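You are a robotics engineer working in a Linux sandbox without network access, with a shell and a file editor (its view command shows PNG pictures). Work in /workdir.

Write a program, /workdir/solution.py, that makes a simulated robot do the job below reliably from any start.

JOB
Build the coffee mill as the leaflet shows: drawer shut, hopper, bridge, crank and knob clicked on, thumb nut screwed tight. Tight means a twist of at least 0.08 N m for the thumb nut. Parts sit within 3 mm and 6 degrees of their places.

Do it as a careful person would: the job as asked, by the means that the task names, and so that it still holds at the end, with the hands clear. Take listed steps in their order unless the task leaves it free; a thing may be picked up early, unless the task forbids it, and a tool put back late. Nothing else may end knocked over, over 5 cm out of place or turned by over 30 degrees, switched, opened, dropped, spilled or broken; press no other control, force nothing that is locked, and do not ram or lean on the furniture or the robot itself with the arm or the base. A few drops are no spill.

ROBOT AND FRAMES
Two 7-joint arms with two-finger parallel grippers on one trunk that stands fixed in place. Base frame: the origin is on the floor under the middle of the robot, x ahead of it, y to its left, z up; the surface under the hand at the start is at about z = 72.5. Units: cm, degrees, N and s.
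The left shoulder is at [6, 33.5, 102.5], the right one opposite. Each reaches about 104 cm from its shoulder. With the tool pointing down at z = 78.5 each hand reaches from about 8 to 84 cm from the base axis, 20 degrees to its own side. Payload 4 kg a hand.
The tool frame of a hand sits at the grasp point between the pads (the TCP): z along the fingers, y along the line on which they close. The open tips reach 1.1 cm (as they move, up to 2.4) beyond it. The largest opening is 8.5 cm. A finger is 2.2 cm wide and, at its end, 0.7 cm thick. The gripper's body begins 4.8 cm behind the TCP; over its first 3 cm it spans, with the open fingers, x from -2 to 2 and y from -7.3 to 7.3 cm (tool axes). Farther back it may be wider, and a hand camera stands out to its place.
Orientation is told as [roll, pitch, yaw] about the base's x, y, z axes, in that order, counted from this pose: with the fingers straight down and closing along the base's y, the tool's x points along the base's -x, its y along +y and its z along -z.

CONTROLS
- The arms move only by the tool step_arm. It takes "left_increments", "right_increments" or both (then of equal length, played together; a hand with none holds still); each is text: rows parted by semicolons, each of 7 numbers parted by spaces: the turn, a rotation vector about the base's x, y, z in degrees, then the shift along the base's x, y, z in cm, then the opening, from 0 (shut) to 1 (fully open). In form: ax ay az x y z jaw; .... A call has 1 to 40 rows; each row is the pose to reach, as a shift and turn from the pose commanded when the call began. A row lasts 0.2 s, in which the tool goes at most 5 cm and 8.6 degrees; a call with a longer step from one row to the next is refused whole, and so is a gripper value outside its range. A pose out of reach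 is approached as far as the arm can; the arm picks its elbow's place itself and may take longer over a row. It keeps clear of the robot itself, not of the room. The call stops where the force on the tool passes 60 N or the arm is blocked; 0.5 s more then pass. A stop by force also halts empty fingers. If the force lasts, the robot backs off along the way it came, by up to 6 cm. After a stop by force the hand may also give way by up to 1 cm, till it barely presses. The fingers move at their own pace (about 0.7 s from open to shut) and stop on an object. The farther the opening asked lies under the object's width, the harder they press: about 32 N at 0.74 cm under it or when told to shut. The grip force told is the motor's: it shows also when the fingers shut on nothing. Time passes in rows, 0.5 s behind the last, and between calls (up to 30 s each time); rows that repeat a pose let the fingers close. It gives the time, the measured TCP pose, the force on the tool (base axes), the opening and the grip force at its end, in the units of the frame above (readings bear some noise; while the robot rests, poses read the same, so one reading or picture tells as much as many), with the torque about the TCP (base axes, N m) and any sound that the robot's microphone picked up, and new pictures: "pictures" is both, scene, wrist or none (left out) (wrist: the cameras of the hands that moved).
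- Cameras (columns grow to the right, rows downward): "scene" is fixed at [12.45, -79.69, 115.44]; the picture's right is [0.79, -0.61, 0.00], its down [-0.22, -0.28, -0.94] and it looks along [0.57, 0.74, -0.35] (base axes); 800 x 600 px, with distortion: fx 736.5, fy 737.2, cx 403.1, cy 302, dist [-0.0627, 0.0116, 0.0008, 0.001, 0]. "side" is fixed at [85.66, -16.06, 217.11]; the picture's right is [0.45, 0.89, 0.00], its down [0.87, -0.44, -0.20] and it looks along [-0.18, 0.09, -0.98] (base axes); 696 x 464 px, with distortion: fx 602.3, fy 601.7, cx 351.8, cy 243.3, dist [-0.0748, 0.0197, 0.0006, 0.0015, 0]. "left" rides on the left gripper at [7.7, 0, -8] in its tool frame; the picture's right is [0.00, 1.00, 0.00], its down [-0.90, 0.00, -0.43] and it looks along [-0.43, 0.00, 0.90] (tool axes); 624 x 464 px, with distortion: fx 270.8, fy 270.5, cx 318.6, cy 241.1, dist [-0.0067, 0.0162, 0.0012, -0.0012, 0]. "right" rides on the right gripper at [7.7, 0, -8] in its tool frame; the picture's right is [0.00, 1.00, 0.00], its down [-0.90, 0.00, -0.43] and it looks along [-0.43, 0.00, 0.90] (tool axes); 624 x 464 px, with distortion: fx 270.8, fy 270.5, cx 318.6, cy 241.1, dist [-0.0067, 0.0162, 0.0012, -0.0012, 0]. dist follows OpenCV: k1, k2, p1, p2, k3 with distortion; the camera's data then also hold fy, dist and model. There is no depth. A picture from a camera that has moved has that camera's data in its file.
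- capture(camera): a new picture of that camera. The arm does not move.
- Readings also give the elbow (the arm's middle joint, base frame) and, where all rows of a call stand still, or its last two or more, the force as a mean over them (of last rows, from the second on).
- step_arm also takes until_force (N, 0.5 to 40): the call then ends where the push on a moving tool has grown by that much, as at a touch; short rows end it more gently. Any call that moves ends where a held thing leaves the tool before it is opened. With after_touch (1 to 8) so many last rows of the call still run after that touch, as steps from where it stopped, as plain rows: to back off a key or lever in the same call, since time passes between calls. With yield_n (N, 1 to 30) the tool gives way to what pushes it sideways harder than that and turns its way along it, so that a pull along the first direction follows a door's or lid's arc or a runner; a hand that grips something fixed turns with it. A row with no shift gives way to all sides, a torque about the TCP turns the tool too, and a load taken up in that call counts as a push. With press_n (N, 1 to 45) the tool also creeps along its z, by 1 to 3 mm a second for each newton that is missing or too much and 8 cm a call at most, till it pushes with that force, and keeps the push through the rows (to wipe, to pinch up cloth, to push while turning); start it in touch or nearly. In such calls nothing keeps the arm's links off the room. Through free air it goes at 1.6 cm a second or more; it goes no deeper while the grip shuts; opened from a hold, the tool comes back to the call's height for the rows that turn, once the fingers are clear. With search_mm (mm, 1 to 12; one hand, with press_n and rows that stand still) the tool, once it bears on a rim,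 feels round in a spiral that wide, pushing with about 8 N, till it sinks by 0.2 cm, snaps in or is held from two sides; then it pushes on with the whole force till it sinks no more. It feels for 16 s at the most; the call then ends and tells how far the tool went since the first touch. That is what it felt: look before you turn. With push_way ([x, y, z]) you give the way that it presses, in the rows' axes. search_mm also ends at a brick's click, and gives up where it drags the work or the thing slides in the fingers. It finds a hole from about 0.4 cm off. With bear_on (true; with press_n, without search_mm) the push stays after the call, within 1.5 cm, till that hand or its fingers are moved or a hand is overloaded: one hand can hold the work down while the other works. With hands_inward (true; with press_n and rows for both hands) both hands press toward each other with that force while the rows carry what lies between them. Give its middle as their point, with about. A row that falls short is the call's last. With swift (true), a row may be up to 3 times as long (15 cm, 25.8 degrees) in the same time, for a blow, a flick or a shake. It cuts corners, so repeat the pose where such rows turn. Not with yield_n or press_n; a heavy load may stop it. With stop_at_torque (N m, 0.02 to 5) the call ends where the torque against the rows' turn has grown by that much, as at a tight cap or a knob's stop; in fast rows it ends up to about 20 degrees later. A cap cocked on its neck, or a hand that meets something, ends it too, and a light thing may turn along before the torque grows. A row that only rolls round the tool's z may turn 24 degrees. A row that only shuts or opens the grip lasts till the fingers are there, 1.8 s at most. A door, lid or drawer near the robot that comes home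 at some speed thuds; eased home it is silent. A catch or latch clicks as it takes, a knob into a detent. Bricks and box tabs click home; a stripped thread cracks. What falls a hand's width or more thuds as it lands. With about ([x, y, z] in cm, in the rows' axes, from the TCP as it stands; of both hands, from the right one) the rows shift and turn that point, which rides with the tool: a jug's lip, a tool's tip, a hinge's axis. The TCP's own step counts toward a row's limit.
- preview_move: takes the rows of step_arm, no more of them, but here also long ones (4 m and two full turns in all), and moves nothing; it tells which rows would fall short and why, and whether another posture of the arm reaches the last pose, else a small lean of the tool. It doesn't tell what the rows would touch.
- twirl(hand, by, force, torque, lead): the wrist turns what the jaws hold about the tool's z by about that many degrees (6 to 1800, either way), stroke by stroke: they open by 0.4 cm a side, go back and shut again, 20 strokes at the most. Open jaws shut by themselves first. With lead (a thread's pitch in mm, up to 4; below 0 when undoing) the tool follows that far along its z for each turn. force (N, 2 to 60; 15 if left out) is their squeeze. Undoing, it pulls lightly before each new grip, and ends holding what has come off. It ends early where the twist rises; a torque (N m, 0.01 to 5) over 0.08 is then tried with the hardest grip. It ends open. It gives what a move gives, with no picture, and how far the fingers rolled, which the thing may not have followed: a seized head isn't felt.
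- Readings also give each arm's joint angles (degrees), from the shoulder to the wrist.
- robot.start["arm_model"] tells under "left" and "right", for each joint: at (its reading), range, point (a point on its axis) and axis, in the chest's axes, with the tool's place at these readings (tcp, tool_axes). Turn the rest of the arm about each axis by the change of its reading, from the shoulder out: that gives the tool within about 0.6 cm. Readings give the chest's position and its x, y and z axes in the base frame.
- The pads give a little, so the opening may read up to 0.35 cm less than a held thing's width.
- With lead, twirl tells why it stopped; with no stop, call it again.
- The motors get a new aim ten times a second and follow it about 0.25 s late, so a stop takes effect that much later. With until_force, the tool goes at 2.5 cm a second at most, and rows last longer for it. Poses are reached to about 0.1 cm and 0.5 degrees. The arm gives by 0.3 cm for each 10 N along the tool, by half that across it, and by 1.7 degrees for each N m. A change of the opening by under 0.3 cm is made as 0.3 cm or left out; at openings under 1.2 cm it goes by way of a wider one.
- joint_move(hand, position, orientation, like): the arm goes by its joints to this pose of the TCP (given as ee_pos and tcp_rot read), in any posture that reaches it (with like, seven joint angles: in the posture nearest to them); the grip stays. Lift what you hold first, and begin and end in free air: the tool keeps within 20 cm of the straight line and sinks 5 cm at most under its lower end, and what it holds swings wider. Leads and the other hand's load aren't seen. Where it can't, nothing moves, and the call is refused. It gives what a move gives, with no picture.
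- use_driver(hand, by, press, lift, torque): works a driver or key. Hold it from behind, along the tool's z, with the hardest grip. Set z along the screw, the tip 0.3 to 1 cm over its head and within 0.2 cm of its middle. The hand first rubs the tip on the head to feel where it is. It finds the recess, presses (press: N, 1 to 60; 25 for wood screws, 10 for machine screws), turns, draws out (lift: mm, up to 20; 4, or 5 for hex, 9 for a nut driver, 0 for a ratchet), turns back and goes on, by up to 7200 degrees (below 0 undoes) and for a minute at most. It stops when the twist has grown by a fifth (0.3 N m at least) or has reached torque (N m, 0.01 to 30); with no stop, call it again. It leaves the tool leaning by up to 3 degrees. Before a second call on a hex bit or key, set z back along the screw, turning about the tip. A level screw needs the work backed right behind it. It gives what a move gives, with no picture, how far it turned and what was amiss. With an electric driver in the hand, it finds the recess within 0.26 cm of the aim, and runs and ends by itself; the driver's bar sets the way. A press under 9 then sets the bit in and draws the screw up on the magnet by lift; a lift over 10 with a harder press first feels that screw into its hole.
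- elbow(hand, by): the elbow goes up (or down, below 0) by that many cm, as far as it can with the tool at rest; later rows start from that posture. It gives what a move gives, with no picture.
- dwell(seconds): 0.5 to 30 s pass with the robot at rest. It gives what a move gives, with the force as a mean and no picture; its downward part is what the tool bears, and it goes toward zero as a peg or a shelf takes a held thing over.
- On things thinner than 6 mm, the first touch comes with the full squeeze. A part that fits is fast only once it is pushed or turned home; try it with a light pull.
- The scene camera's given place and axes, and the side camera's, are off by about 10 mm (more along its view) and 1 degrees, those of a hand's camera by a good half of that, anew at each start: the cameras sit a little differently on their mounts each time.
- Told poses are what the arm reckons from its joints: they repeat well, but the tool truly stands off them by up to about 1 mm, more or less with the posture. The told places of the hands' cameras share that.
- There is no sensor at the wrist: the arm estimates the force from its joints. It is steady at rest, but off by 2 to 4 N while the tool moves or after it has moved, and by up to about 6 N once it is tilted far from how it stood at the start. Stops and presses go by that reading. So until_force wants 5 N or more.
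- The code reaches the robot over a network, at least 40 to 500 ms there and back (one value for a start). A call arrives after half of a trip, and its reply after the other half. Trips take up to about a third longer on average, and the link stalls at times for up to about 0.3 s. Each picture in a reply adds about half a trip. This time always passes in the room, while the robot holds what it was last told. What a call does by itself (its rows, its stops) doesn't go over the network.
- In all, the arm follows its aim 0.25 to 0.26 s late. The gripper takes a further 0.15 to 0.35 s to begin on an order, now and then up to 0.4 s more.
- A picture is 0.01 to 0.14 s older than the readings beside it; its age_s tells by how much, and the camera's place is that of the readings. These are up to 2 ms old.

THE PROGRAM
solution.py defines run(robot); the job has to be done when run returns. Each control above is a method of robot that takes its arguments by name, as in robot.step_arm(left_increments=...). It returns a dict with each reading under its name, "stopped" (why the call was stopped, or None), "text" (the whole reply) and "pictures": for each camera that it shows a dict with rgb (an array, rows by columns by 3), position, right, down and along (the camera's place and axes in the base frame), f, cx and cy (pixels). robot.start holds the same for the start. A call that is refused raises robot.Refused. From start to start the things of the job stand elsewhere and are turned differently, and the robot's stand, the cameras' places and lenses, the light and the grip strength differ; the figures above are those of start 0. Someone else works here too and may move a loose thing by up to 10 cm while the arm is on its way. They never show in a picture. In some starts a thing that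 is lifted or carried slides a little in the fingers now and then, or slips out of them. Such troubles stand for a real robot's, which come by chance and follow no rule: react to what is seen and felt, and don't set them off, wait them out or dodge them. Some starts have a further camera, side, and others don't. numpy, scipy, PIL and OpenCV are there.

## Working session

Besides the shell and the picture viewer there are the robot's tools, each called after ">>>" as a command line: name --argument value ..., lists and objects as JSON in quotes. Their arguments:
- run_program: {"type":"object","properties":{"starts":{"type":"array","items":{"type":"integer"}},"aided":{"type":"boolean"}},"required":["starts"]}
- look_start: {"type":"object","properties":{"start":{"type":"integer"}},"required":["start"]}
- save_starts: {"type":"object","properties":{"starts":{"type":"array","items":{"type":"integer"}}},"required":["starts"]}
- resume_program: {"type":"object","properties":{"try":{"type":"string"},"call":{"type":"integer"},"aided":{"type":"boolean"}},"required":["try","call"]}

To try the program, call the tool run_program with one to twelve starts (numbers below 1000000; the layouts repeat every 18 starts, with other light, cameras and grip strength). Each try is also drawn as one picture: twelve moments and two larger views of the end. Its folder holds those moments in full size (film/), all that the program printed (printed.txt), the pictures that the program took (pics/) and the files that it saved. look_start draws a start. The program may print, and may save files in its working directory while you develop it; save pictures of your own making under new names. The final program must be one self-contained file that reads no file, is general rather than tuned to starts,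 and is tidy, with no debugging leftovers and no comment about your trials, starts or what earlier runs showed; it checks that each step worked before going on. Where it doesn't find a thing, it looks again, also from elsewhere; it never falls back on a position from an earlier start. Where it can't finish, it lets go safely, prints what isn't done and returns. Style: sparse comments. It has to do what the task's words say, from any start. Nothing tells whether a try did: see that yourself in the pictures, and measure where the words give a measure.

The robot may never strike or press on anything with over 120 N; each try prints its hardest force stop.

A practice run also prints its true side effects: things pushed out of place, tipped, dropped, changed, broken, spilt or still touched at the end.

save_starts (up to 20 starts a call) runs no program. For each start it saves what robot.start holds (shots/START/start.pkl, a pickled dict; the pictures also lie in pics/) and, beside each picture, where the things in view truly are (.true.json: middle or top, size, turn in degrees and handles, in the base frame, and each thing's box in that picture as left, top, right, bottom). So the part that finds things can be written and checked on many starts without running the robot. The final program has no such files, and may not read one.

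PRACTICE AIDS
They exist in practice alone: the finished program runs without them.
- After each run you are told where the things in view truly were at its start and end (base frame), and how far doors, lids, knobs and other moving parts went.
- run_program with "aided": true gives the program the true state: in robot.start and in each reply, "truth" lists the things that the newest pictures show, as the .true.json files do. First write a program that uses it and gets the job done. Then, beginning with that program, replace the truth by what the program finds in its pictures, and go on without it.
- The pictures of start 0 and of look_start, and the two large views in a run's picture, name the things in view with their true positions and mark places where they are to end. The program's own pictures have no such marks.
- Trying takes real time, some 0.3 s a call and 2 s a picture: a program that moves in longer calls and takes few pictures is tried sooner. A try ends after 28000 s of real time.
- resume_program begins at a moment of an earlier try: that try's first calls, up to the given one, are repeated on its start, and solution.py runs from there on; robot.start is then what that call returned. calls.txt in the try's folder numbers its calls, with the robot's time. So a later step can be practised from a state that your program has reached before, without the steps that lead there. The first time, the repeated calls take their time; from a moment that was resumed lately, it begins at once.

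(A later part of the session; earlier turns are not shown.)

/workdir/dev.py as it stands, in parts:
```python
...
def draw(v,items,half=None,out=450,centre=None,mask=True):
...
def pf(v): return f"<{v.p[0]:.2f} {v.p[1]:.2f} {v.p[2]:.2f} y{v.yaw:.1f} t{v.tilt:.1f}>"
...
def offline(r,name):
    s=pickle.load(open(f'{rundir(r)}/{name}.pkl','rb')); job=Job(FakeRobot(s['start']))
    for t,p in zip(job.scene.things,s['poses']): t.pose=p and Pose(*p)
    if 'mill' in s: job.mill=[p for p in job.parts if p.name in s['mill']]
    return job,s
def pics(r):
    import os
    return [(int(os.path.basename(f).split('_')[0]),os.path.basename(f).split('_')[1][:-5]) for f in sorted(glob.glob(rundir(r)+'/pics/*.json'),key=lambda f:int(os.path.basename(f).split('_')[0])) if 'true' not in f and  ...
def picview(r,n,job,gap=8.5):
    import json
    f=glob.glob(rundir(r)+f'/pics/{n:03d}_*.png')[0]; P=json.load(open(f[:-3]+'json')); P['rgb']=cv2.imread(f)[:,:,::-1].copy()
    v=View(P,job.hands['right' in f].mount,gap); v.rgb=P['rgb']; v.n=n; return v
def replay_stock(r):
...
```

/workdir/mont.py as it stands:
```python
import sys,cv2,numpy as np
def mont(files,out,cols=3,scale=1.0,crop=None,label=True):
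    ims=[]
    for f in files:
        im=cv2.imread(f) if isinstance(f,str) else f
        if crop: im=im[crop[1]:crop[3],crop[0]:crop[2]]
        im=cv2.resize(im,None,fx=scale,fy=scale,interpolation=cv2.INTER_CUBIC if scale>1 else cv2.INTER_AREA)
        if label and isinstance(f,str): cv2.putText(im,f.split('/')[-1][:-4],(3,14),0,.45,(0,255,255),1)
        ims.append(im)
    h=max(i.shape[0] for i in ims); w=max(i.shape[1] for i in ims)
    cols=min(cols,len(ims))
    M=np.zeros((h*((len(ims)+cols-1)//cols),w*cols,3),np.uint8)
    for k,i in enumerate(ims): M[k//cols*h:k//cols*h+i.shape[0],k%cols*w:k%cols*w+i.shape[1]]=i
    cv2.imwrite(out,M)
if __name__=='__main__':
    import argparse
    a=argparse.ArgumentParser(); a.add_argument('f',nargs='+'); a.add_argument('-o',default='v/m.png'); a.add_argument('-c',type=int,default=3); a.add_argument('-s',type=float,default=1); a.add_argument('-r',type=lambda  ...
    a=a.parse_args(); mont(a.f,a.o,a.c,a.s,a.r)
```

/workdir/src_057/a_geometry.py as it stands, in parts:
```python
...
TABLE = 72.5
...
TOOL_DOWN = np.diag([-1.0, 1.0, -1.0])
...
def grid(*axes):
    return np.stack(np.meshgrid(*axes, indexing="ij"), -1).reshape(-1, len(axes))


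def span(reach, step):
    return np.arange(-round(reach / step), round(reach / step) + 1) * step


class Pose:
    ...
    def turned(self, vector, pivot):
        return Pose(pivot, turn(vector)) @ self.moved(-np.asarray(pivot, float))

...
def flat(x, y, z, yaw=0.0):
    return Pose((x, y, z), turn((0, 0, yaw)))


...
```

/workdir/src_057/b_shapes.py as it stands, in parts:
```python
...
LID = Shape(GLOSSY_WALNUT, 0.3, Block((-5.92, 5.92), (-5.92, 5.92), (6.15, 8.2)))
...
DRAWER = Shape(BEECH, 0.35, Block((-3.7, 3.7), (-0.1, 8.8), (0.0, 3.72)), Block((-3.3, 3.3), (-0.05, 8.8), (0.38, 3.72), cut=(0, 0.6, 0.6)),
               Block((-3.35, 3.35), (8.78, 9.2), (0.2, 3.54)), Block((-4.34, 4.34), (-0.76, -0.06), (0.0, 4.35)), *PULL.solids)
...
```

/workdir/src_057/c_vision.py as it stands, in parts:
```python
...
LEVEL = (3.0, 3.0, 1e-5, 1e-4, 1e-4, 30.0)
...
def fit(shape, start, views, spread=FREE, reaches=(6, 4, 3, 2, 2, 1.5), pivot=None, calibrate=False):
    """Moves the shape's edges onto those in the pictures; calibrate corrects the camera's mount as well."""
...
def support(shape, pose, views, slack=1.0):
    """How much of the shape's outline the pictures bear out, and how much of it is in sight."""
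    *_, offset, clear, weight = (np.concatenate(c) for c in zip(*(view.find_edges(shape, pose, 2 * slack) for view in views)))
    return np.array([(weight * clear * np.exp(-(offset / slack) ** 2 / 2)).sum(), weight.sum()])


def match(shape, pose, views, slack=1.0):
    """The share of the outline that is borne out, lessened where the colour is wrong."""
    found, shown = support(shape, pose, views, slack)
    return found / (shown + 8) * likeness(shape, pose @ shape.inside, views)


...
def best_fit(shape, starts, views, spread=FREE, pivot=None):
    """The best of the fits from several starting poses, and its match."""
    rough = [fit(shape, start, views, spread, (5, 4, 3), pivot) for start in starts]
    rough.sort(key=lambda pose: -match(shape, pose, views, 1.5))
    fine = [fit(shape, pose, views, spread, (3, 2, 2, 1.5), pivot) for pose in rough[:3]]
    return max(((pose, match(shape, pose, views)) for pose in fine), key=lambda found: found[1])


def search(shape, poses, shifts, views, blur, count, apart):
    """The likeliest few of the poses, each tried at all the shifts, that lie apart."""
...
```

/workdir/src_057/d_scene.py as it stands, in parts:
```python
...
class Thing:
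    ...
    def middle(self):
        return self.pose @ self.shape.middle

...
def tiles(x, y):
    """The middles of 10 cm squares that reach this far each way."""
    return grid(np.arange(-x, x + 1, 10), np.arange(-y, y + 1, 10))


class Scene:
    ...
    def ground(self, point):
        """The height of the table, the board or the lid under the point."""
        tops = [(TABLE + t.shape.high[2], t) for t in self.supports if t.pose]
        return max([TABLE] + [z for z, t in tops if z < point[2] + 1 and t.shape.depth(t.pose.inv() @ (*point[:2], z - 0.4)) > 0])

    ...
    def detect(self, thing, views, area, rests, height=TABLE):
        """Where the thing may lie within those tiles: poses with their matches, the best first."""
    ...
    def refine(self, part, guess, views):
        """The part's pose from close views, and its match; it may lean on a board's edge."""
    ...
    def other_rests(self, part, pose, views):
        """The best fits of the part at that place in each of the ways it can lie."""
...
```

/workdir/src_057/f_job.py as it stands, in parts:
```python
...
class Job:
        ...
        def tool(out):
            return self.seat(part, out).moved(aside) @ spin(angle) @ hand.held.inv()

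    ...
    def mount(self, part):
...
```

View /workdir/runs/058_start402/film.png

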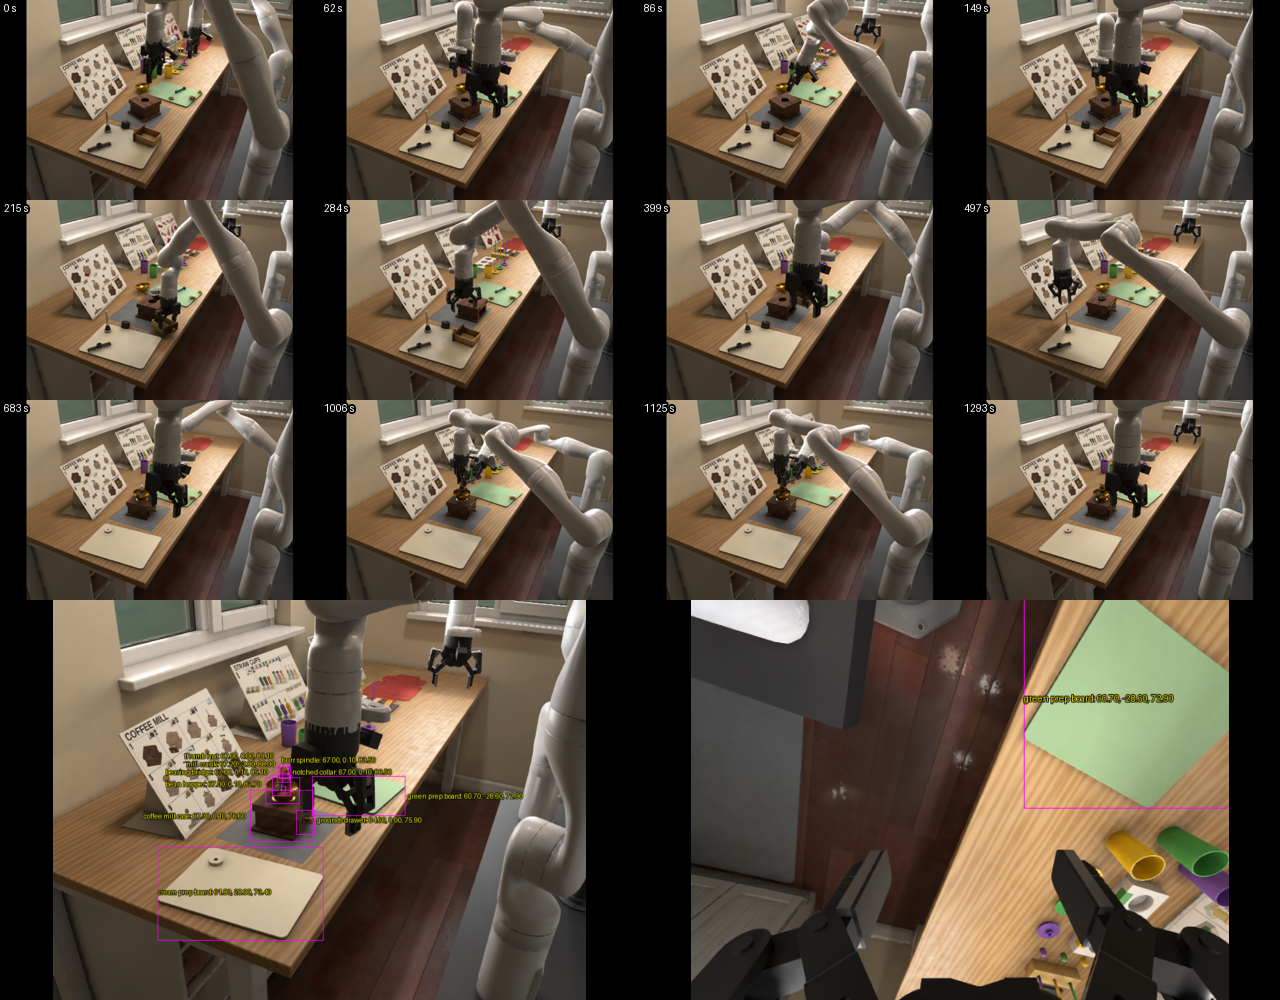

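>>> run_program --starts '[406,407,408,409,410,413]'

```text
start 406: the program ran to its end; ended at 985 s after 402 calls; force stops 0; side effects: none; picture: runs/059_start406/film.png
truly, at the start (base frame, cm): coffee mill case middle [53.5, -10.7, 76.6], turned 120.0 degrees; grounds drawer middle [67.2, 22.6, 75.5], turned -95.0 degrees; burr ring middle [37.1, 22.0, 74.8], turned -20.0 degrees; burr spindle middle [61.4, 11.3, 79.1], turned -92.0 degrees; notched collar middle [43.9, -26.3, 73.7], turned 96.0 degrees; bean hopper middle [63.1, -43.6, 75.3], turned -31.0 degrees; bearing bridge middle [49.9, 22.1, 74.3], turned 163.0 degrees; mill crank middle [57.5, -23.7, 74.4], turned 3.0 degrees; thumb nut middle [68.6, -26.2, 73.8], turned 82.0 degrees; crank knob middle [38.9, -39.3, 74.5], turned 121.0 degrees; cream prep board middle [51.6, 17.1, 73.4], turned -92.0 degrees; green prep board middle [53.0, -34.9, 72.9], turned -87.0 degrees
truly, at the end (base frame, cm): coffee mill case middle [53.0, -2.7, 76.6], turned -90.0 degrees; grounds drawer middle [50.3, -2.7, 75.9], turned -90.0 degrees; burr ring middle [52.7, -2.7, 80.2], turned -11.0 degrees; burr spindle middle [52.7, -2.7, 83.5], turned -54.0 degrees; notched collar middle [52.7, -2.7, 86.5], turned -177.0 degrees; bean hopper middle [52.7, -2.7, 82.7], turned 29.0 degrees; bearing bridge middle [52.7, -2.7, 85.1], turned -90.0 degrees; mill crank middle [52.6, -6.6, 88.0], turned -91.0 degrees; thumb nut middle [52.7, -2.8, 89.1], turned 170.0 degrees; crank knob middle [52.5, -10.6, 89.6], turned -38.0 degrees; green prep board middle [53.0, -34.9, 72.9], turned -87.0 degrees; yellow beaker middle [63.5, -60.0, 76.9], turned -90.0 degrees; cream prep board middle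 [51.6, 17.1, 73.4], turned -92.0 degrees
The coffee mill is built.

start 407: the program ran to its end; ended at 984 s after 445 calls; force stops 0; side effects: none; picture: runs/059_start407/film.png
truly, at the start (base frame, cm): coffee mill case middle [63.2, -2.6, 76.6], turned 44.0 degrees; grounds drawer middle [44.5, 17.6, 75.5], turned -143.0 degrees; burr ring middle [48.4, 34.2, 74.8], turned 38.0 degrees; burr spindle middle [68.8, 19.0, 79.1], turned -89.0 degrees; notched collar middle [42.0, -35.2, 73.7], turned -138.0 degrees; bean hopper middle [64.9, -21.4, 75.3], turned -126.0 degrees; bearing bridge middle [59.4, 27.0, 74.3], turned 26.0 degrees; mill crank middle [71.9, -35.0, 74.1], turned -121.0 degrees; thumb nut middle [48.9, -21.0, 74.2], turned -160.0 degrees; crank knob middle [48.1, -29.1, 74.5], turned -125.0 degrees; green prep board middle [56.6, -29.7, 72.9], turned -97.0 degrees; cream prep board middle [58.8, 24.4, 73.4], turned -89.0 degrees; yellow beaker middle [68.5, -50.0, 76.9], turned -90.0 degrees
truly, at the end (base frame, cm): coffee mill case middle [63.0, -7.3, 76.6], turned -96.0 degrees; grounds drawer middle [59.5, 8.1, 74.7], turned 94.0 degrees; burr ring middle [48.4, 34.2, 74.8], turned 38.0 degrees; burr spindle middle [68.8, 19.0, 79.1], turned -89.0 degrees; notched collar middle [42.0, -35.2, 73.7], turned -138.0 degrees; bean hopper middle [64.6, -21.0, 75.3], turned -126.0 degrees; bearing bridge middle [59.4, 27.0, 74.3], turned 26.0 degrees; mill crank middle [71.9, -35.0, 74.1], turned -121.0 degrees; thumb nut middle [48.9, -21.0, 74.2], turned -160.0 degrees; crank knob middle [48.1, -29.1, 74.5], turned -125.0 degrees; green prep board middle [56.6, -29.7, 72.9], turned -97.0 degrees; cream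 prep board middle [58.8, 24.4, 73.4], turned -89.0 degrees; yellow beaker middle [68.5, -50.0, 76.9], turned -90.0 degrees
Trouble: the drawer does not go in.
Trouble: the drawer does not go in.
Trouble: the drawer does not go in.
Trouble: the drawer does not go in.
Trouble: the drawer does not go in.
Trouble: the drawer does not go in.
Trouble: the drawer is not in its place.
Trouble: the right hand found no free way.
Trouble: the mill is not where it was.
Trouble: the mill is not where it was.
Trouble: the mill is not where it was.
Trouble: the mill is not where it was.
Not done: drawer, ring, spindle, hopper, bridge, collar, crank, nut, knob

start 408: the program ran to its end; ended at 947 s after 399 calls; force stops 0; side effects: none; picture: runs/059_start408/film.png
truly, at the start (base frame, cm): coffee mill case middle [60.9, 13.0, 76.6], turned 88.0 degrees; grounds drawer middle [43.7, 30.9, 75.5], turned 59.0 degrees; burr ring middle [46.6, 43.1, 74.8], turned 162.0 degrees; burr spindle middle [59.2, 30.4, 79.1], turned -88.0 degrees; notched collar middle [48.5, -27.9, 72.9], turned -90.0 degrees; bean hopper middle [63.9, -5.1, 75.3], turned 176.0 degrees; bearing bridge middle [62.7, 43.7, 74.0], turned 0.0 degrees; mill crank middle [52.9, -12.0, 74.4], turned 159.0 degrees; thumb nut middle [54.9, -22.3, 74.2], turned 135.0 degrees; crank knob middle [43.8, -10.9, 74.5], turned 119.0 degrees; cream prep board middle [49.0, 35.6, 73.4], turned -88.0 degrees; green prep board middle [51.9, -12.6, 72.9], turned -99.0 degrees
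truly, at the end (base frame, cm): coffee mill case middle [51.1, 8.3, 76.6], turned -90.0 degrees; grounds drawer middle [48.4, 8.3, 75.9], turned -90.0 degrees; burr ring middle [50.7, 8.3, 80.2], turned -157.0 degrees; burr spindle middle [50.8, 8.3, 83.5], turned -47.0 degrees; notched collar middle [50.8, 8.3, 86.5], turned -17.0 degrees; bean hopper middle [50.8, 8.3, 82.7], turned -104.0 degrees; bearing bridge middle [50.8, 8.3, 85.1], turned -89.0 degrees; mill crank middle [50.8, 4.4, 88.0], turned -90.0 degrees; thumb nut middle [50.8, 8.2, 89.1], turned 124.0 degrees; crank knob middle [50.7, 0.4, 89.6], turned -55.0 degrees; cream prep board middle [49.0, 35.6, 73.4], turned -88.0 degrees; yellow beaker middle [63.5, -40.0, 76.9], turned -90.0 degrees; yellow beaker lid middle [62.5, -50.5, 73.5], turned -90.0 degrees
The coffee mill is built.

start 409: the program ran to its end; ended at 1627 s after 605 calls; force stops 0; side effects: none; picture: runs/059_start409/film.png
truly, at the start (base frame, cm): coffee mill case middle [54.4, 0.1, 76.6], turned 22.0 degrees; grounds drawer middle [47.4, 20.5, 75.5], turned -100.0 degrees; burr ring middle [56.4, 37.1, 74.8], turned -71.0 degrees; burr spindle middle [57.0, 23.4, 79.1], turned -86.0 degrees; notched collar middle [62.7, -32.8, 73.4], turned 109.0 degrees; bean hopper middle [59.5, -16.3, 75.3], turned -34.0 degrees; bearing bridge middle [47.5, 35.5, 74.0], turned 116.0 degrees; mill crank middle [38.5, -36.0, 74.1], turned -99.0 degrees; thumb nut middle [38.2, -14.1, 74.2], turned -152.0 degrees; crank knob middle [57.0, -35.6, 73.7], turned -87.0 degrees; cream prep board middle [46.7, 28.2, 73.4], turned -86.0 degrees; green prep board middle [46.0, -23.2, 72.9], turned -86.0 degrees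; coffee mill leaflet middle [82.5, -8.3, 85.8], turned -93.0 degrees; green beaker middle [68.0, -45.5, 76.9], turned -90.0 degrees; yellow beaker middle [58.5, -50.0, 76.9], turned -90.0 degrees
truly, at the end (base frame, cm): coffee mill case middle [50.1, 0.8, 76.6], turned -90.0 degrees; grounds drawer middle [47.4, 0.8, 75.9], turned -90.0 degrees; burr ring middle [49.8, 0.8, 80.2], turned 32.0 degrees; burr spindle middle [49.8, 0.7, 83.5], turned -30.0 degrees; notched collar middle [49.8, 0.7, 86.5], turned 93.0 degrees; bean hopper middle [49.8, 0.8, 82.7], turned 43.0 degrees; bearing bridge middle [49.8, 0.8, 85.1], turned 89.0 degrees; mill crank middle [49.8, -3.1, 88.1], turned -90.0 degrees; thumb nut middle [42.2, -1.8, 73.4], turned -163.0 degrees; crank knob middle [57.0, -35.6, 73.7], turned -87.0 degrees; cream prep board middle [46.7, 28.2, 73.4], turned -86.0 degrees; yellow beaker middle [58.5, -50.0, 76.9], turned -90.0 degrees; green prep board middle [46.0, -23.2, 72.9], turned -86.0 degrees; yellow beaker lid middle [57.5, -60.5, 73.5], turned -90.0 degrees; green beaker middle [68.0, -45.5, 76.9], turned -90.0 degrees
Trouble: the ring slipped out of the fingers.
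Trouble: the ring slipped out of the fingers.
Trouble: the bridge slipped out of the fingers.
Trouble: the collar slipped out of the fingers.
Trouble: the nut slipped out of the fingers.
Trouble: the nut slipped out of the fingers.
Trouble: the fingers did not get hold of the nut.
Trouble: the nut slipped out of the fingers.
Trouble: the nut cannot be reached.
Trouble: the nut cannot be reached.
Trouble: the nut cannot be reached.
Trouble: the nut cannot be reached.
Trouble: the nut cannot be reached.
Trouble: the nut cannot be reached.
Trouble: the nut cannot be reached.
Trouble: the nut cannot be reached.
Not done: nut, knob

start 410: the program ran to its end; ended at 1027 s after 402 calls; force stops 0; side effects: none; picture: runs/059_start410/film.png
truly, at the start (base frame, cm): coffee mill case middle [61.5, 3.4, 76.6], turned -165.0 degrees; grounds drawer middle [40.5, 15.1, 75.5], turned 73.0 degrees; burr ring middle [49.3, 27.7, 74.8], turned 102.0 degrees; burr spindle middle [61.3, 19.7, 79.1], turned -89.0 degrees; notched collar middle [50.5, -35.9, 73.7], turned 47.0 degrees; bean hopper middle [65.2, -27.9, 75.3], turned -146.0 degrees; bearing bridge middle [66.8, 24.6, 74.0], turned 103.0 degrees; mill crank middle [36.8, -13.0, 73.6], turned 12.0 degrees; thumb nut middle [39.2, -37.3, 73.8], turned 146.0 degrees; crank knob middle [44.1, -26.2, 74.5], turned -105.0 degrees; green prep board middle [55.2, -28.1, 72.9], turned -89.0 degrees; cream prep board middle [51.2, 24.9, 73.4], turned -89.0 degrees; yellow beaker middle [63.5, -50.0, 76.9], turned -90.0 degrees; green beaker middle [73.0, -45.5, 76.9], turned -90.0 degrees
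truly, at the end (base frame, cm): coffee mill case middle [53.7, -0.2, 76.6], turned -90.0 degrees; grounds drawer middle [51.0, -0.2, 75.9], turned -90.0 degrees; burr ring middle [53.3, -0.1, 80.2], turned 163.0 degrees; burr spindle middle [53.4, -0.2, 83.5], turned -45.0 degrees; notched collar middle [53.4, -0.2, 86.5], turned 24.0 degrees; bean hopper middle [53.4, -0.2, 82.7], turned 162.0 degrees; bearing bridge middle [53.4, -0.2, 85.1], turned 90.0 degrees; mill crank middle [53.3, -4.1, 88.0], turned -91.0 degrees; thumb nut middle [53.4, -0.3, 89.1], turned 69.0 degrees; crank knob middle [53.2, -8.1, 89.6], turned -59.0 degrees; cream prep board middle [51.2, 24.9, 73.4], turned -89.0 degrees; green prep board middle [55.2, -28.1, 72.9], turned -89.0 degrees; yellow beaker middle [63.5, -50.0, 76.9], turned -90.0 degrees
The coffee mill is built.

start 413: the program ran to its end; ended at 1137 s after 410 calls; force stops 0; side effects: none; picture: runs/059_start413/film.png
truly, at the start (base frame, cm): coffee mill case middle [52.8, 2.9, 76.6], turned -130.0 degrees; grounds drawer middle [34.9, 24.3, 75.5], turned -70.0 degrees; burr ring middle [32.3, 36.0, 74.5], turned -63.0 degrees; burr spindle middle [58.4, 25.4, 79.1], turned -90.0 degrees; notched collar middle [44.2, -9.0, 73.5], turned 1.0 degrees; bean hopper middle [56.4, -32.1, 75.1], turned 178.0 degrees; bearing bridge middle [62.8, 20.2, 74.0], turned 162.0 degrees; mill crank middle [39.5, -23.1, 74.4], turned 76.0 degrees; thumb nut middle [57.6, -14.8, 74.2], turned 153.0 degrees; crank knob middle [40.9, -33.2, 74.1], turned -113.0 degrees; cream prep board middle [48.4, 30.9, 73.4], turned -90.0 degrees; green prep board middle [47.2, -20.3, 72.9], turned -89.0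 degrees; coffee mill leaflet middle [82.0, 14.6, 85.8], turned -95.0 degrees
truly, at the end (base frame, cm): coffee mill case middle [53.1, 6.6, 76.6], turned -90.0 degrees; grounds drawer middle [50.4, 6.5, 75.9], turned -90.0 degrees; burr ring middle [52.7, 6.5, 80.2], turned 10.0 degrees; burr spindle middle [52.8, 6.5, 83.5], turned -69.0 degrees; notched collar middle [52.8, 6.5, 86.5], turned 20.0 degrees; bean hopper middle [52.8, 6.6, 82.7], turned -50.0 degrees; bearing bridge middle [52.8, 6.6, 85.1], turned 90.0 degrees; mill crank middle [52.6, 2.7, 88.0], turned -92.0 degrees; thumb nut middle [52.8, 6.5, 89.1], turned 82.0 degrees; crank knob middle [52.5, -1.3, 89.6], turned -47.0 degrees; cream prep board middle [48.4, 30.9, 73.4], turned -90.0 degrees; yellow beaker middle [58.5, -45.0, 76.9], turned -90.0 degrees; green prep board middle [47.2, -20.3, 72.9], turned -89.0 degrees; yellow beaker lid middle [57.5, -55.5, 73.5], turned -90.0 degrees; green beaker middle [68.0, -40.5, 76.9], turned -90.0 degrees; green beaker lid middle [57.5, -65.0, 73.5], turned -90.0 degrees
The coffee mill is built.
```

View /workdir/runs/059_start407/film.png

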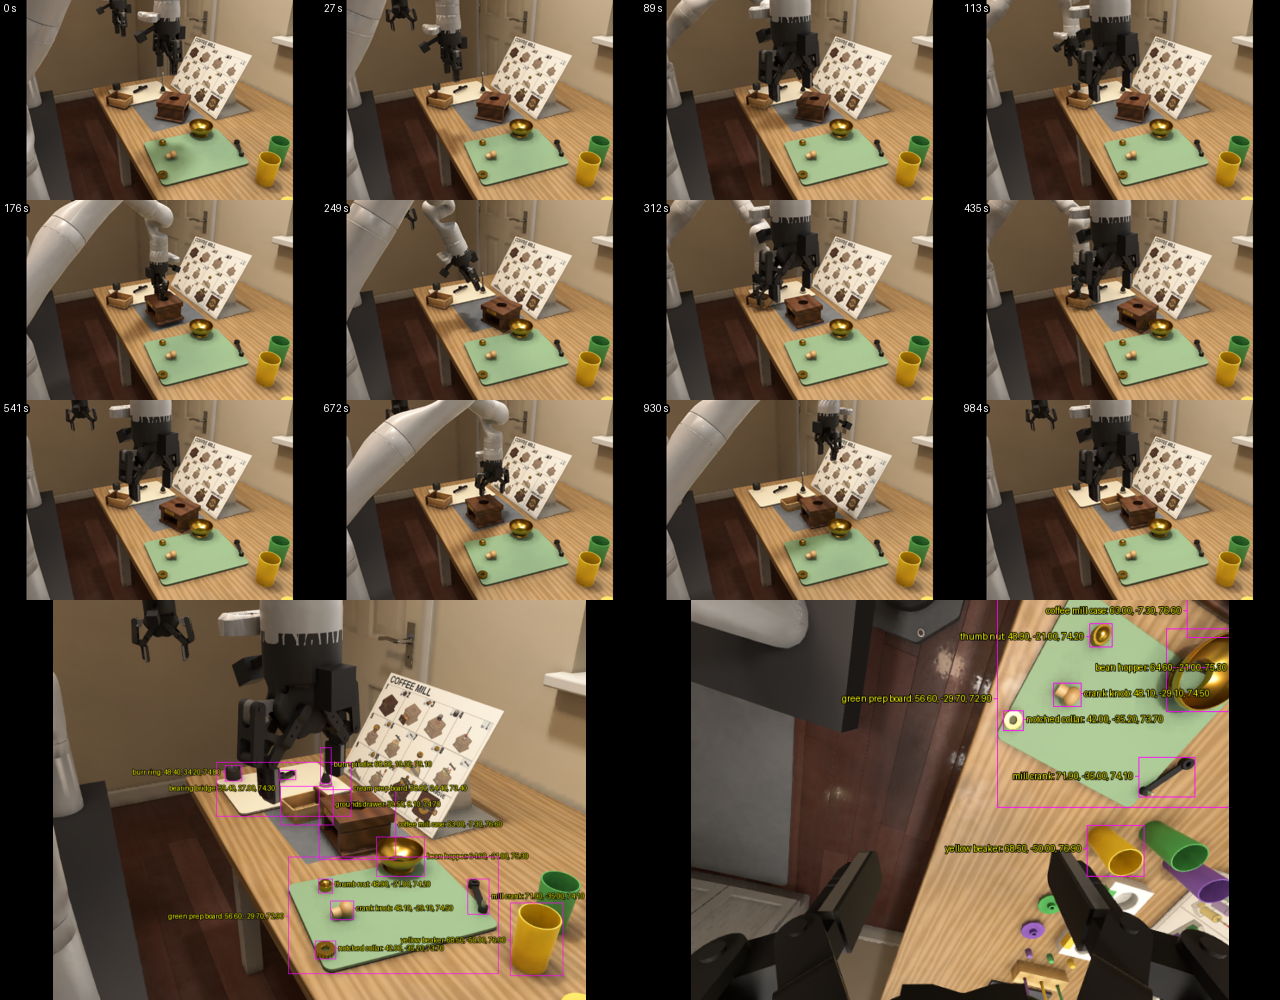

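View /workdir/runs/059_start409/film.png

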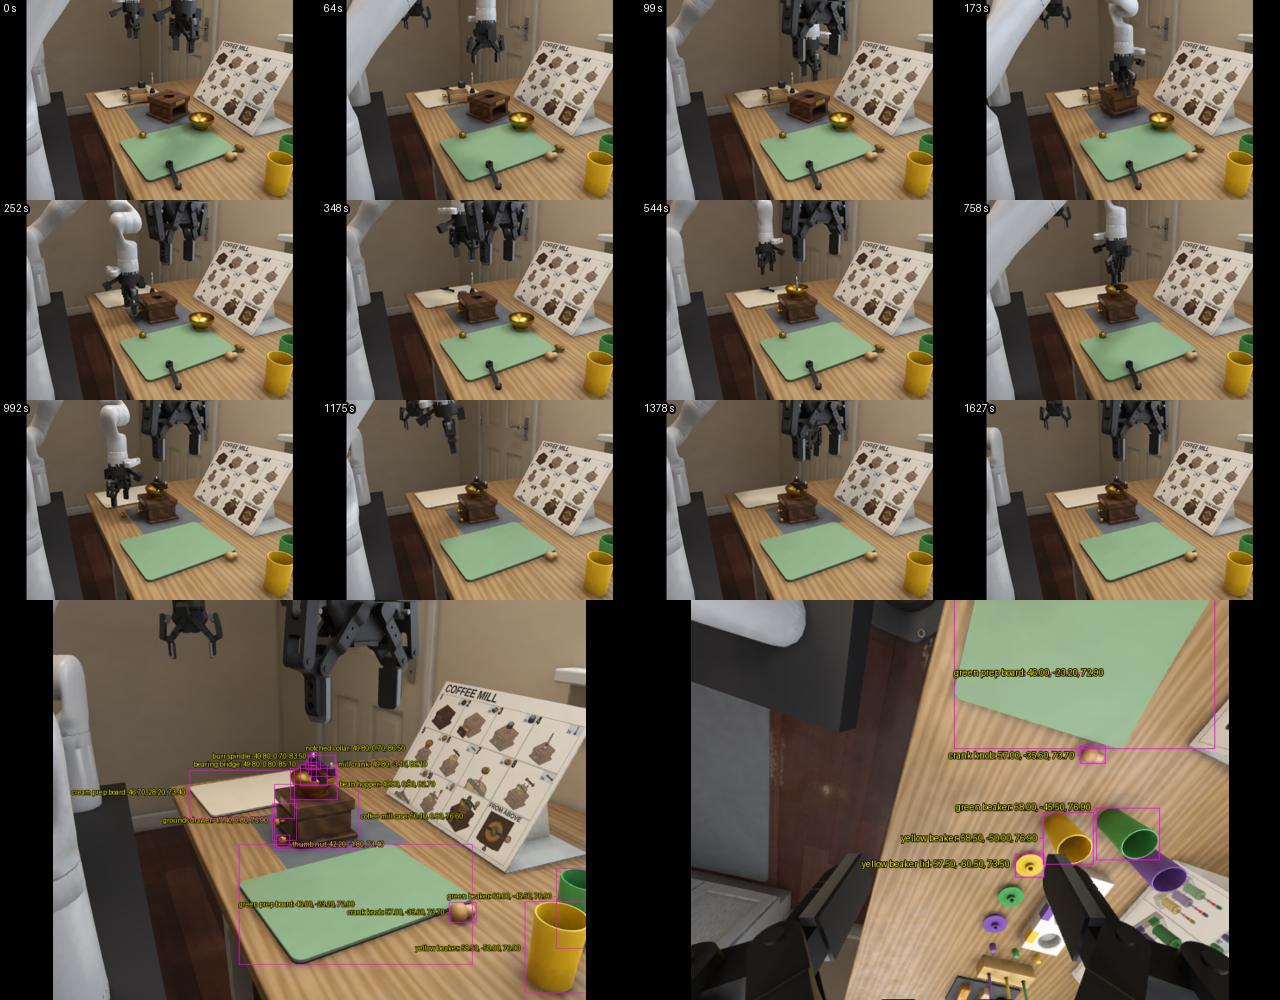

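```bash
cd /workdir; ls runs/059_start407; cat devtail.py; python - <<'EOF'
from dev import *
print(pics('59:407'))
EOF
```

```text
calls.txt
film
film.png
pics
printed.txt
solution.py
import pickle, time, traceback, os
RESUME = None
HOOK = None
LOG = open("log.txt", "w", buffering=1)
DEPTH = [0]
STATE = {"n": 0, "truth": {}, "t": 0}
TRUE = {'case':'coffee mill case','drawer':'grounds drawer','ring':'burr ring','spindle':'burr spindle','hopper':'bean hopper','bridge':'bearing bridge','collar':'notched collar','crank':'mill crank','nut':'thumb nut','knob':'crank knob'}


def err(part, pose):
    t = STATE["truth"].get(TRUE[part.name])
    if not t or pose is None:
        return ""
    return " " + fmt(np.round(pose @ part.shape.middle - t["centre"], 2)) + f" tilt {pose.tilt:.0f}/{t['tilt']}"


def log(*a):
    LOG.write("  " * DEPTH[0] + " ".join(str(x) for x in a) + "\n")


def fmt(v):
    if isinstance(v, Pose):
        return f"<{v.p[0]:.2f} {v.p[1]:.2f} {v.p[2]:.2f} y{v.yaw:.1f} t{v.tilt:.1f}>"
    if isinstance(v, (Part, Hand)):
        return v.name
    if isinstance(v, View):
        return f"V{getattr(v, 'n', '')}"
    if isinstance(v, (list, tuple)):
        return "[" + " ".join(fmt(x) for x in v[:5]) + ("..]" if len(v) > 5 else "]")
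    if isinstance(v, np.ndarray):
        return str(np.round(v, 2).tolist()) if v.size < 8 else "arr"
    if isinstance(v, (float, np.floating)):
        return f"{v:.2f}"
    if isinstance(v, Hold):
        return f"H{v.width}"
    if callable(v):
        return v.__name__
    if isinstance(v, (Shape, Thing)):
        return type(v).__name__
    return str(v)[:60]


class Proxy:
    def __init__(self, robot, start):
        self._r, self.start, self.Refused = robot, start, robot.Refused

    def __getattr__(self, name):
        f = getattr(self._r, name)

        def call(**kw):
            STATE["n"] += 1
            n = STATE["n"]
            hand = kw.get("hand") or kw.get("camera") or ("left" if "left_increments" in kw else "right")
            short = {k: (v.count(";") + 1 if k.endswith("increments") else v) for k, v in kw.items() if k not in ("hand", "camera", "like", "orientation", "position")}
            try:
                r = f(**kw)
            except Exception as e:
                log(f"#{n} {name} {short} REFUSED {e}")
                raise
            STATE["t"] = r.get("t") or STATE["t"]
            if r.get(hand + "_finger_gap") is not None:
                STATE[hand] = r[hand + "_finger_gap"]
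            if r.get("truth"):
                for item in r["truth"]:
                    STATE["truth"][item.get("name")] = item
            if r.get("pictures"):
                pickle.dump({"pictures": r["pictures"], "truth": r.get("truth"), "gap": STATE.get(hand)}, open(f"p{n:03d}.pkl", "wb"))
            notes = [l for l in r["text"].split("\n") if any(w in l for w in ("heard", "left the tool", "out of reach", "rolled", "felt", "since the first", "sank", "went"))]
            if name == "capture":
                log(f"#{n} capture {hand} t={r.get('t')}", *notes)
            else:
                log(f"#{n} {name} {hand} {list(short.values())[0] if name == 'step_arm' else ''} {[(k, v) for k, v in short.items() if not k.endswith('increments')] or ''} t={r.get('t')}",
                    r.get(hand + "_ee_pos"), r.get(hand + "_tcp_rot"), "F", r.get(hand + "_wrist_force"), "gap", r.get(hand + "_finger_gap"),
                    ("STOP " + r["stopped"]) if r.get("stopped") else "", *notes)
            return r
        return call


def trace(cls, name):
    f = getattr(cls, name)

    def wrapped(self, *a, **k):
        log(f"> {name}", *(fmt(x) for x in a))
        DEPTH[0] += 1
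        t0 = time.process_time()
        held0 = a[0].held if name == "check_grip" else None
        try:
            r = f(self, *a, **k)
        except Trouble as e:
            DEPTH[0] -= 1
            log(f"! {name}: {e}")
            raise
        DEPTH[0] -= 1
        extra = ""
        part = next((x for x in a if isinstance(x, Part)), None)
        if part is not None and part.pose is not None:
            extra = "pose " + fmt(part.pose)
        if name == "check_grip":
            h = a[0]
            tool = a[1][-1].tool
            extra = f"CG {h.load.name} moved " + fmt(h.held @ h.load.shape.middle - held0 @ h.load.shape.middle) + " turned " + fmt(swing(held0.R[:, 2], h.held.R[:, 2])) + " ERR" + err(h.load, tool @ h.held) + " NOM" + err(h.load, tool @ held0)
        if name == "measure":
            extra += " seat " + fmt(self.seat(part)) + " ERR" + err(part, part.pose)
        if name == "find":
            extra += " ERR" + err(part, part.pose)
        if name in ("calibrate", "find_front", "follow_mill"):
            extra = "case " + fmt(self.case.pose) + (" mounts " + " ".join(fmt(h.mount) for h in self.hands) if name == "calibrate" else "")
        if name == "take_stock":
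            extra = " ".join(p.name + fmt(p.pose) for p in self.parts)
        log(f"< {name}", fmt(r) if r is not None else "", extra, f"cpu {time.process_time() - t0:.1f}")
        return r
    setattr(cls, name, wrapped)


for _n in [n for n in vars(Job) if not n.startswith("_") and callable(vars(Job)[n]) and n not in ("use", "nearer", "turns", "ranked", "seat", "bench_cost", "guesses", "build", "persist", "other", "place_for", "pushes", "astray", "seat_places", "rest_places")]:
    trace(Job, _n)

_play = Hand.play
POSTURES = []


def _logged_play(self, poses, jaw=None, **options):
    before = self.joints.copy()
    try:
        return _play(self, poses, jaw, **options)
    finally:
        POSTURES.append((STATE["n"], self.name, before, [(p.p, p.R) for p in poses], self.joints.copy()))
        elbow = self.arm.forward(self.joints)[1][3]
        if elbow[2] < 112:
            log("ELBOW", fmt(elbow))


Hand.play = _logged_play
_view_init = View.__init__


def _numbered(self, *a, **k):
    _view_init(self, *a, **k)
    self.n = STATE["n"]


View.__init__ = _numbered
_best_fit = best_fit


def best_fit(*a, **k):
    r = _best_fit(*a, **k)
    log("best_fit", fmt(r[0]), fmt(r[1]))
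    return r


_mount = Job.mount


def _saving(self, part):
    if not os.path.exists(f"state_{part.name}.pkl"):
        state = {"n": STATE["n"], "start": {k: self.link.robot.start[k] for k in ("arm_model", "chest position", "chest axes")},
                 "poses": [t.pose and (t.pose.p, t.pose.R) for t in self.scene.things], "mill": [p.name for p in self.mill], "done": [p.name for p in self.done],
                 "hands": [(h.mount.copy(), h.offset.copy(), h.parked, (h.aim.p, h.aim.R), h.jaw) for h in self.hands]}
        pickle.dump(state, open(f"state_{part.name}.pkl", "wb"))
        log(f"STATE {part.name} at call {STATE['n']}")
    return _mount(self, part)


Job.mount = _saving


def run(robot):
    start = dict(robot.start)
    if RESUME:
        state = pickle.load(open(RESUME, "rb"))
        start.update(state["start"])
        STATE["n"] = state["n"]
    job = Job(Proxy(robot, start))
    if RESUME:
        for thing, pose in zip(job.scene.things, state["poses"]):
            thing.pose = pose and Pose(*pose)
        job.mill = [p for p in job.parts if p.name in state["mill"]]
        job.done = [p for p in job.parts if p.name in state["done"]]
        for h, (m, o, parked, aim, jaw) in zip(job.hands, state["hands"]):
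            h.mount[:], h.offset, h.parked, h.aim, h.jaw = m, o, parked, Pose(*aim), jaw
        job.take_stock = job.place_case = lambda: None
    try:
        if HOOK:
            exec(open(HOOK).read(), globals(), {"job": job})
        else:
            job.build()
    except Exception:
        log(traceback.format_exc())
        print(traceback.format_exc()[-1200:])
    pickle.dump((POSTURES, {k: start[k] for k in ("arm_model", "chest position", "chest axes")}), open("postures.pkl", "wb"))
    print("calls", STATE["n"], "t", STATE["t"], "cpu", round(time.process_time()))
[(5, 'left'), (7, 'left'), (9, 'left'), (12, 'left'), (17, 'right'), (19, 'right'), (21, 'right'), (24, 'right'), (27, 'right'), (29, 'right'), (32, 'right'), (34, 'right'), (37, 'right'), (39, 'right'), (42, 'right'), (44, 'right'), (47, 'right'), (52, 'left'), (54, 'left'), (57, 'left'), (59, 'left'), (62, 'left'), (64, 'left'), (67, 'left'), (69, 'left'), (72, 'left'), (77, 'right'), (80, 'right'), (82, 'right'), (86, 'right'), (97, 'right'), (100, 'right'), (102, 'right'), (107, 'left'), (109, 'left'), (111, 'left'), (117, 'left'), (119, 'left'), (133, 'right'), (135, 'right'), (137, 'right'), (141, 'right'), (152, 'right'), (154, 'right'), (156, 'right'), (161, 'left'), (163, 'left'), (165, 'left'), (171, 'left'), (173, 'left'), (185, 'right'), (188, 'right'), (190, 'right'), (193, 'right'), (204, 'right'), (206, 'right'), (208, 'right'), (213, 'left'), (215, 'left'), (217, 'left'), (223, 'left'), (225, 'left'), (237, 'right'), (239, 'right'), (241, 'right'), (245, 'right'), (255, 'right'), (258, 'right'), (260, 'right'), (264, 'left'), (266, 'left'), (268, 'left'), (274, 'left'), (276, 'left'), (288, 'right'), (290, 'right'), (292, 'right'), (295, 'right'), (306, 'right'), (308, 'right'), (310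, 'right'), (314, 'left'), (316, 'left'), (319, 'left'), (324, 'left'), (326, 'left'), (338, 'right'), (340, 'right'), (342, 'right'), (345, 'right'), (356, 'right'), (358, 'right'), (360, 'right'), (364, 'left'), (366, 'left'), (368, 'left'), (374, 'left'), (376, 'left'), (387, 'right'), (389, 'right'), (391, 'right'), (395, 'right'), (407, 'right'), (409, 'right'), (411, 'right'), (416, 'left'), (418, 'left'), (420, 'left'), (425, 'left'), (427, 'left'), (434, 'left'), (436, 'left'), (440, 'right'), (442, 'right'), (444, 'right'), (447, 'right'), (462, 'right'), (464, 'right'), (466, 'right'), (470, 'right'), (472, 'right'), (474, 'right'), (479, 'right'), (481, 'right'), (483, 'right'), (487, 'right'), (489, 'right'), (491, 'right')]
```

```bash
cd /workdir && cat > t8.py <<'EOF'
from dev import *
r='59:407'
job=replay_stock(r)
print([h.mount for h in job.hands])
sc=job.scene
print([pf(b.pose) for b in sc.boards])
for ns,cs,gs in (((107,109),(97,100,102),(117,119)),((161,163),(152,154,156),(171,173)),((213,215),(204,206,208),(223,225)),((264,266),(255,258,260),(274,276)),((314,316),(306,308,310),(324,326)),((364,366),(356,358,360),(374,376))):
    vs=[picview(r,n,job) for n in ns]
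    job.drawer.pose,s=sc.refine(job.drawer,job.drawer.pose,vs)
    p=job.drawer.pose
    cv=[picview(r,n,job) for n in cs]
    c=best_fit(LID,search(LID,[flat(58,-4,TABLE,-90)],grid(span(4,.2),span(4,.2),[0]),cv,2,3,.3),cv,LEVEL)
    g=picview(r,gs[1],job,7.4)
    print(pf(p),round(s,2),sc.ground(p.p),'rear dz',round(p.R[2,1]*8.8,2),'side dz',round(p.R[2,0]*3.7,2),'case',pf(c[0]),round(c[1],2),'tool',g.tool.p, Rotation.from_matrix(g.tool.R@TOOL_DOWN.T).as_euler('xyz',degrees=True))
EOF
OMP_NUM_THREADS=1 python t8.py; sed -n 105,135p runs/059_start407/calls.txt | tr '\n' '|'
```

```text
[array([-0.12, -0.26,  0.35, -0.16,  0.28,  0.23]), array([-0.02,  0.2 , -0.1 ,  0.02,  0.19,  0.68])]
['<58.70 24.28 72.50 y90.8 t0.0>', '<56.65 -29.83 72.50 y83.0 t0.0>']
<47.94 13.11 73.06 y37.4 t1.6> 0.46 72.5 rear dz 0.25 side dz 0.0 case <57.66 -4.16 72.50 y-90.0 t0.0> 0.84 tool [42.74 -4.14 76.31] [-0.17 -0.13  0.27]
<47.85 13.17 73.30 y37.1 t0.0> 0.43 73.3 rear dz -0.0 side dz -0.0 case <57.53 -4.24 72.50 y-89.7 t0.0> 0.83 tool [42.64 -4.25 76.37] [0.15 0.05 0.85]
<47.85 13.25 73.30 y37.2 t0.0> 0.45 73.3 rear dz -0.0 side dz -0.0 case <57.46 -4.34 72.50 y-90.5 t0.0> 0.82 tool [42.54 -4.1  76.38] [ 0.05  0.16 -0.17]
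<47.75 13.38 73.30 y37.1 t0.0> 0.44 73.3 rear dz -0.0 side dz -0.0 case <57.56 -4.28 72.50 y-90.1 t0.0> 0.83 tool [42.6  -4.21 76.38] [-0.02  0.25  0.12]
<47.72 13.41 73.30 y37.1 t0.0> 0.44 73.3 rear dz -0.0 side dz -0.0 case <57.79 -4.34 72.50 y-90.3 t0.0> 0.82 tool [42.94 -4.24 76.39] [-0.14  0.03  0.18]
<47.70 13.50 73.30 y37.7 t0.0> 0.47 73.3 rear dz -0.0 side dz 0.0 case <57.81 -4.26 72.50 y-90.1 t0.0> 0.82 tool [42.81 -4.25 76.37] [-0.06 -0.27  0.1 ]
105 237.7 s step_arm|106 239.6 s step_arm|107 245.7 s joint_move|108 249.5 s step_arm|109 249.6 s capture|110 253.1 s step_arm|111 253.3 s capture|112 256.8 s step_arm|113 256.9 s capture|114 261.0 s step_arm|115 264.8 s step_arm|116 264.9 s capture|117 268.0 s step_arm|118 269.8 s step_arm|119 272.1 s step_arm|120 274.6 s step_arm|121 276.5 s step_arm|122 277.9 s step_arm|123 279.0 s step_arm|124 280.5 s step_arm|125 283.9 s step_arm|126 284.1 s capture|127 287.6 s step_arm|128 287.8 s capture|129 291.2 s step_arm|130 291.4 s capture|131 294.3 s step_arm|132 298.5 s joint_move|133 301.2 s step_arm|134 301.4 s capture|135 305.7 s step_arm|
```

```bash
cd /workdir && cat > t8.py <<'EOF'
from dev import *
r='59:407'
job,s=offline(r,'state_drawer')
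for h,m in zip(job.hands,s['hands']): h.mount[:]=m[0]
sc=job.scene; D=job.drawer
near=[picview(r,n,job) for n in (64,67,69,72)]
g=D.pose; 
others=[(p,p.pose) for p in job.parts[1:]]
for p,_ in others: p.pose=None
print([(pf(q),round(s,2)) for q,s in sc.detect(D,near,sc.boards[0].middle[:2]+tiles(20,20),D.rests)])
for p,q in others: p.pose=q
ims=[]
for ns in ((107,109),(161,163),(364,366)):
    vs=[picview(r,n,job) for n in ns]
    t=time.time()
    fits=[sc.refine(D,g,vs)]; fits+=sc.other_rests(D,fits[0][0],vs)
    print([(pf(q),round(s,2),support(DRAWER,q,vs).round()) for q,s in fits],time.time()-t)
    f=sc.refine(D,g.turned((0,0,180),g@(0,4.2,0)),vs); print(pf(f[0]),f[1],support(DRAWER,f[0],vs))
    if not ims: ims=[draw(v,[(DRAWER,q)],out=400) for q in (fits[0][0],f[0]) for v in vs]
true=f[0]
print(match(DRAWER,fit(DRAWER,true,near),near))
cv2.imwrite('o.png',np.vstack([np.hstack(ims),np.hstack([draw(v,[(DRAWER,true)],half=312,out=400) for v in near])]))
EOF
OMP_NUM_THREADS=1 python t8.py
```

```text
[('<47.94 13.11 73.08 y36.8 t0.8>', np.float64(0.45)), ('<42.67 20.19 72.52 y-143.0 t0.8>', np.float64(0.44)), ('<40.24 14.15 73.41 y-53.0 t2.0>', np.float64(0.33)), ('<77.32 17.54 73.33 y0.2 t0.6>', np.float64(0.23)), ('<82.11 28.19 73.19 y1.8 t2.2>', np.float64(0.22)), ('<79.73 35.86 73.34 y-172.0 t0.3>', np.float64(0.22)), ('<47.36 19.19 73.25 y121.7 t1.2>', np.float64(0.21)), ('<85.74 31.32 72.53 y97.8 t1.5>', np.float64(0.2))]
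[('<47.94 13.11 73.06 y37.4 t1.6>', np.float64(0.46), array([278., 599.])), ('<47.94 13.11 73.05 y37.4 t1.6>', np.float64(0.46), array([278., 599.])), ('<42.60 20.11 73.20 y-143.0 t0.2>', np.float64(0.63), array([361., 561.]))] 3.7715115547180176
<42.60 20.11 73.20 y-143.0 t0.2> 0.6340277624659271 [360.7 560.9]
[('<47.86 13.17 73.30 y37.1 t0.0>', np.float64(0.43), array([264., 609.])), ('<47.86 13.17 73.30 y37.1 t0.0>', np.float64(0.43), array([264., 609.])), ('<42.55 20.17 73.20 y-142.8 t0.2>', np.float64(0.59), array([348., 576.]))] 2.7408905029296875
<42.55 20.17 73.20 y-142.8 t0.2> 0.5946779458319476 [347.44 576.25]
[('<47.70 13.50 73.30 y37.7 t0.0>', np.float64(0.47), array([273., 604.])), ('<47.50 13.77 73.30 y37.8 t0.0>', np.float64(0.41), array([242., 604.])), ('<42.31 20.47 73.20 y-142.2 t0.1>', np.float64(0.62), array([353., 561.]))] 2.2367594242095947
<42.31 20.47 73.20 y-142.2 t0.1> 0.6209022933443766 [353.23 560.9 ]
0.44847833902537976
```

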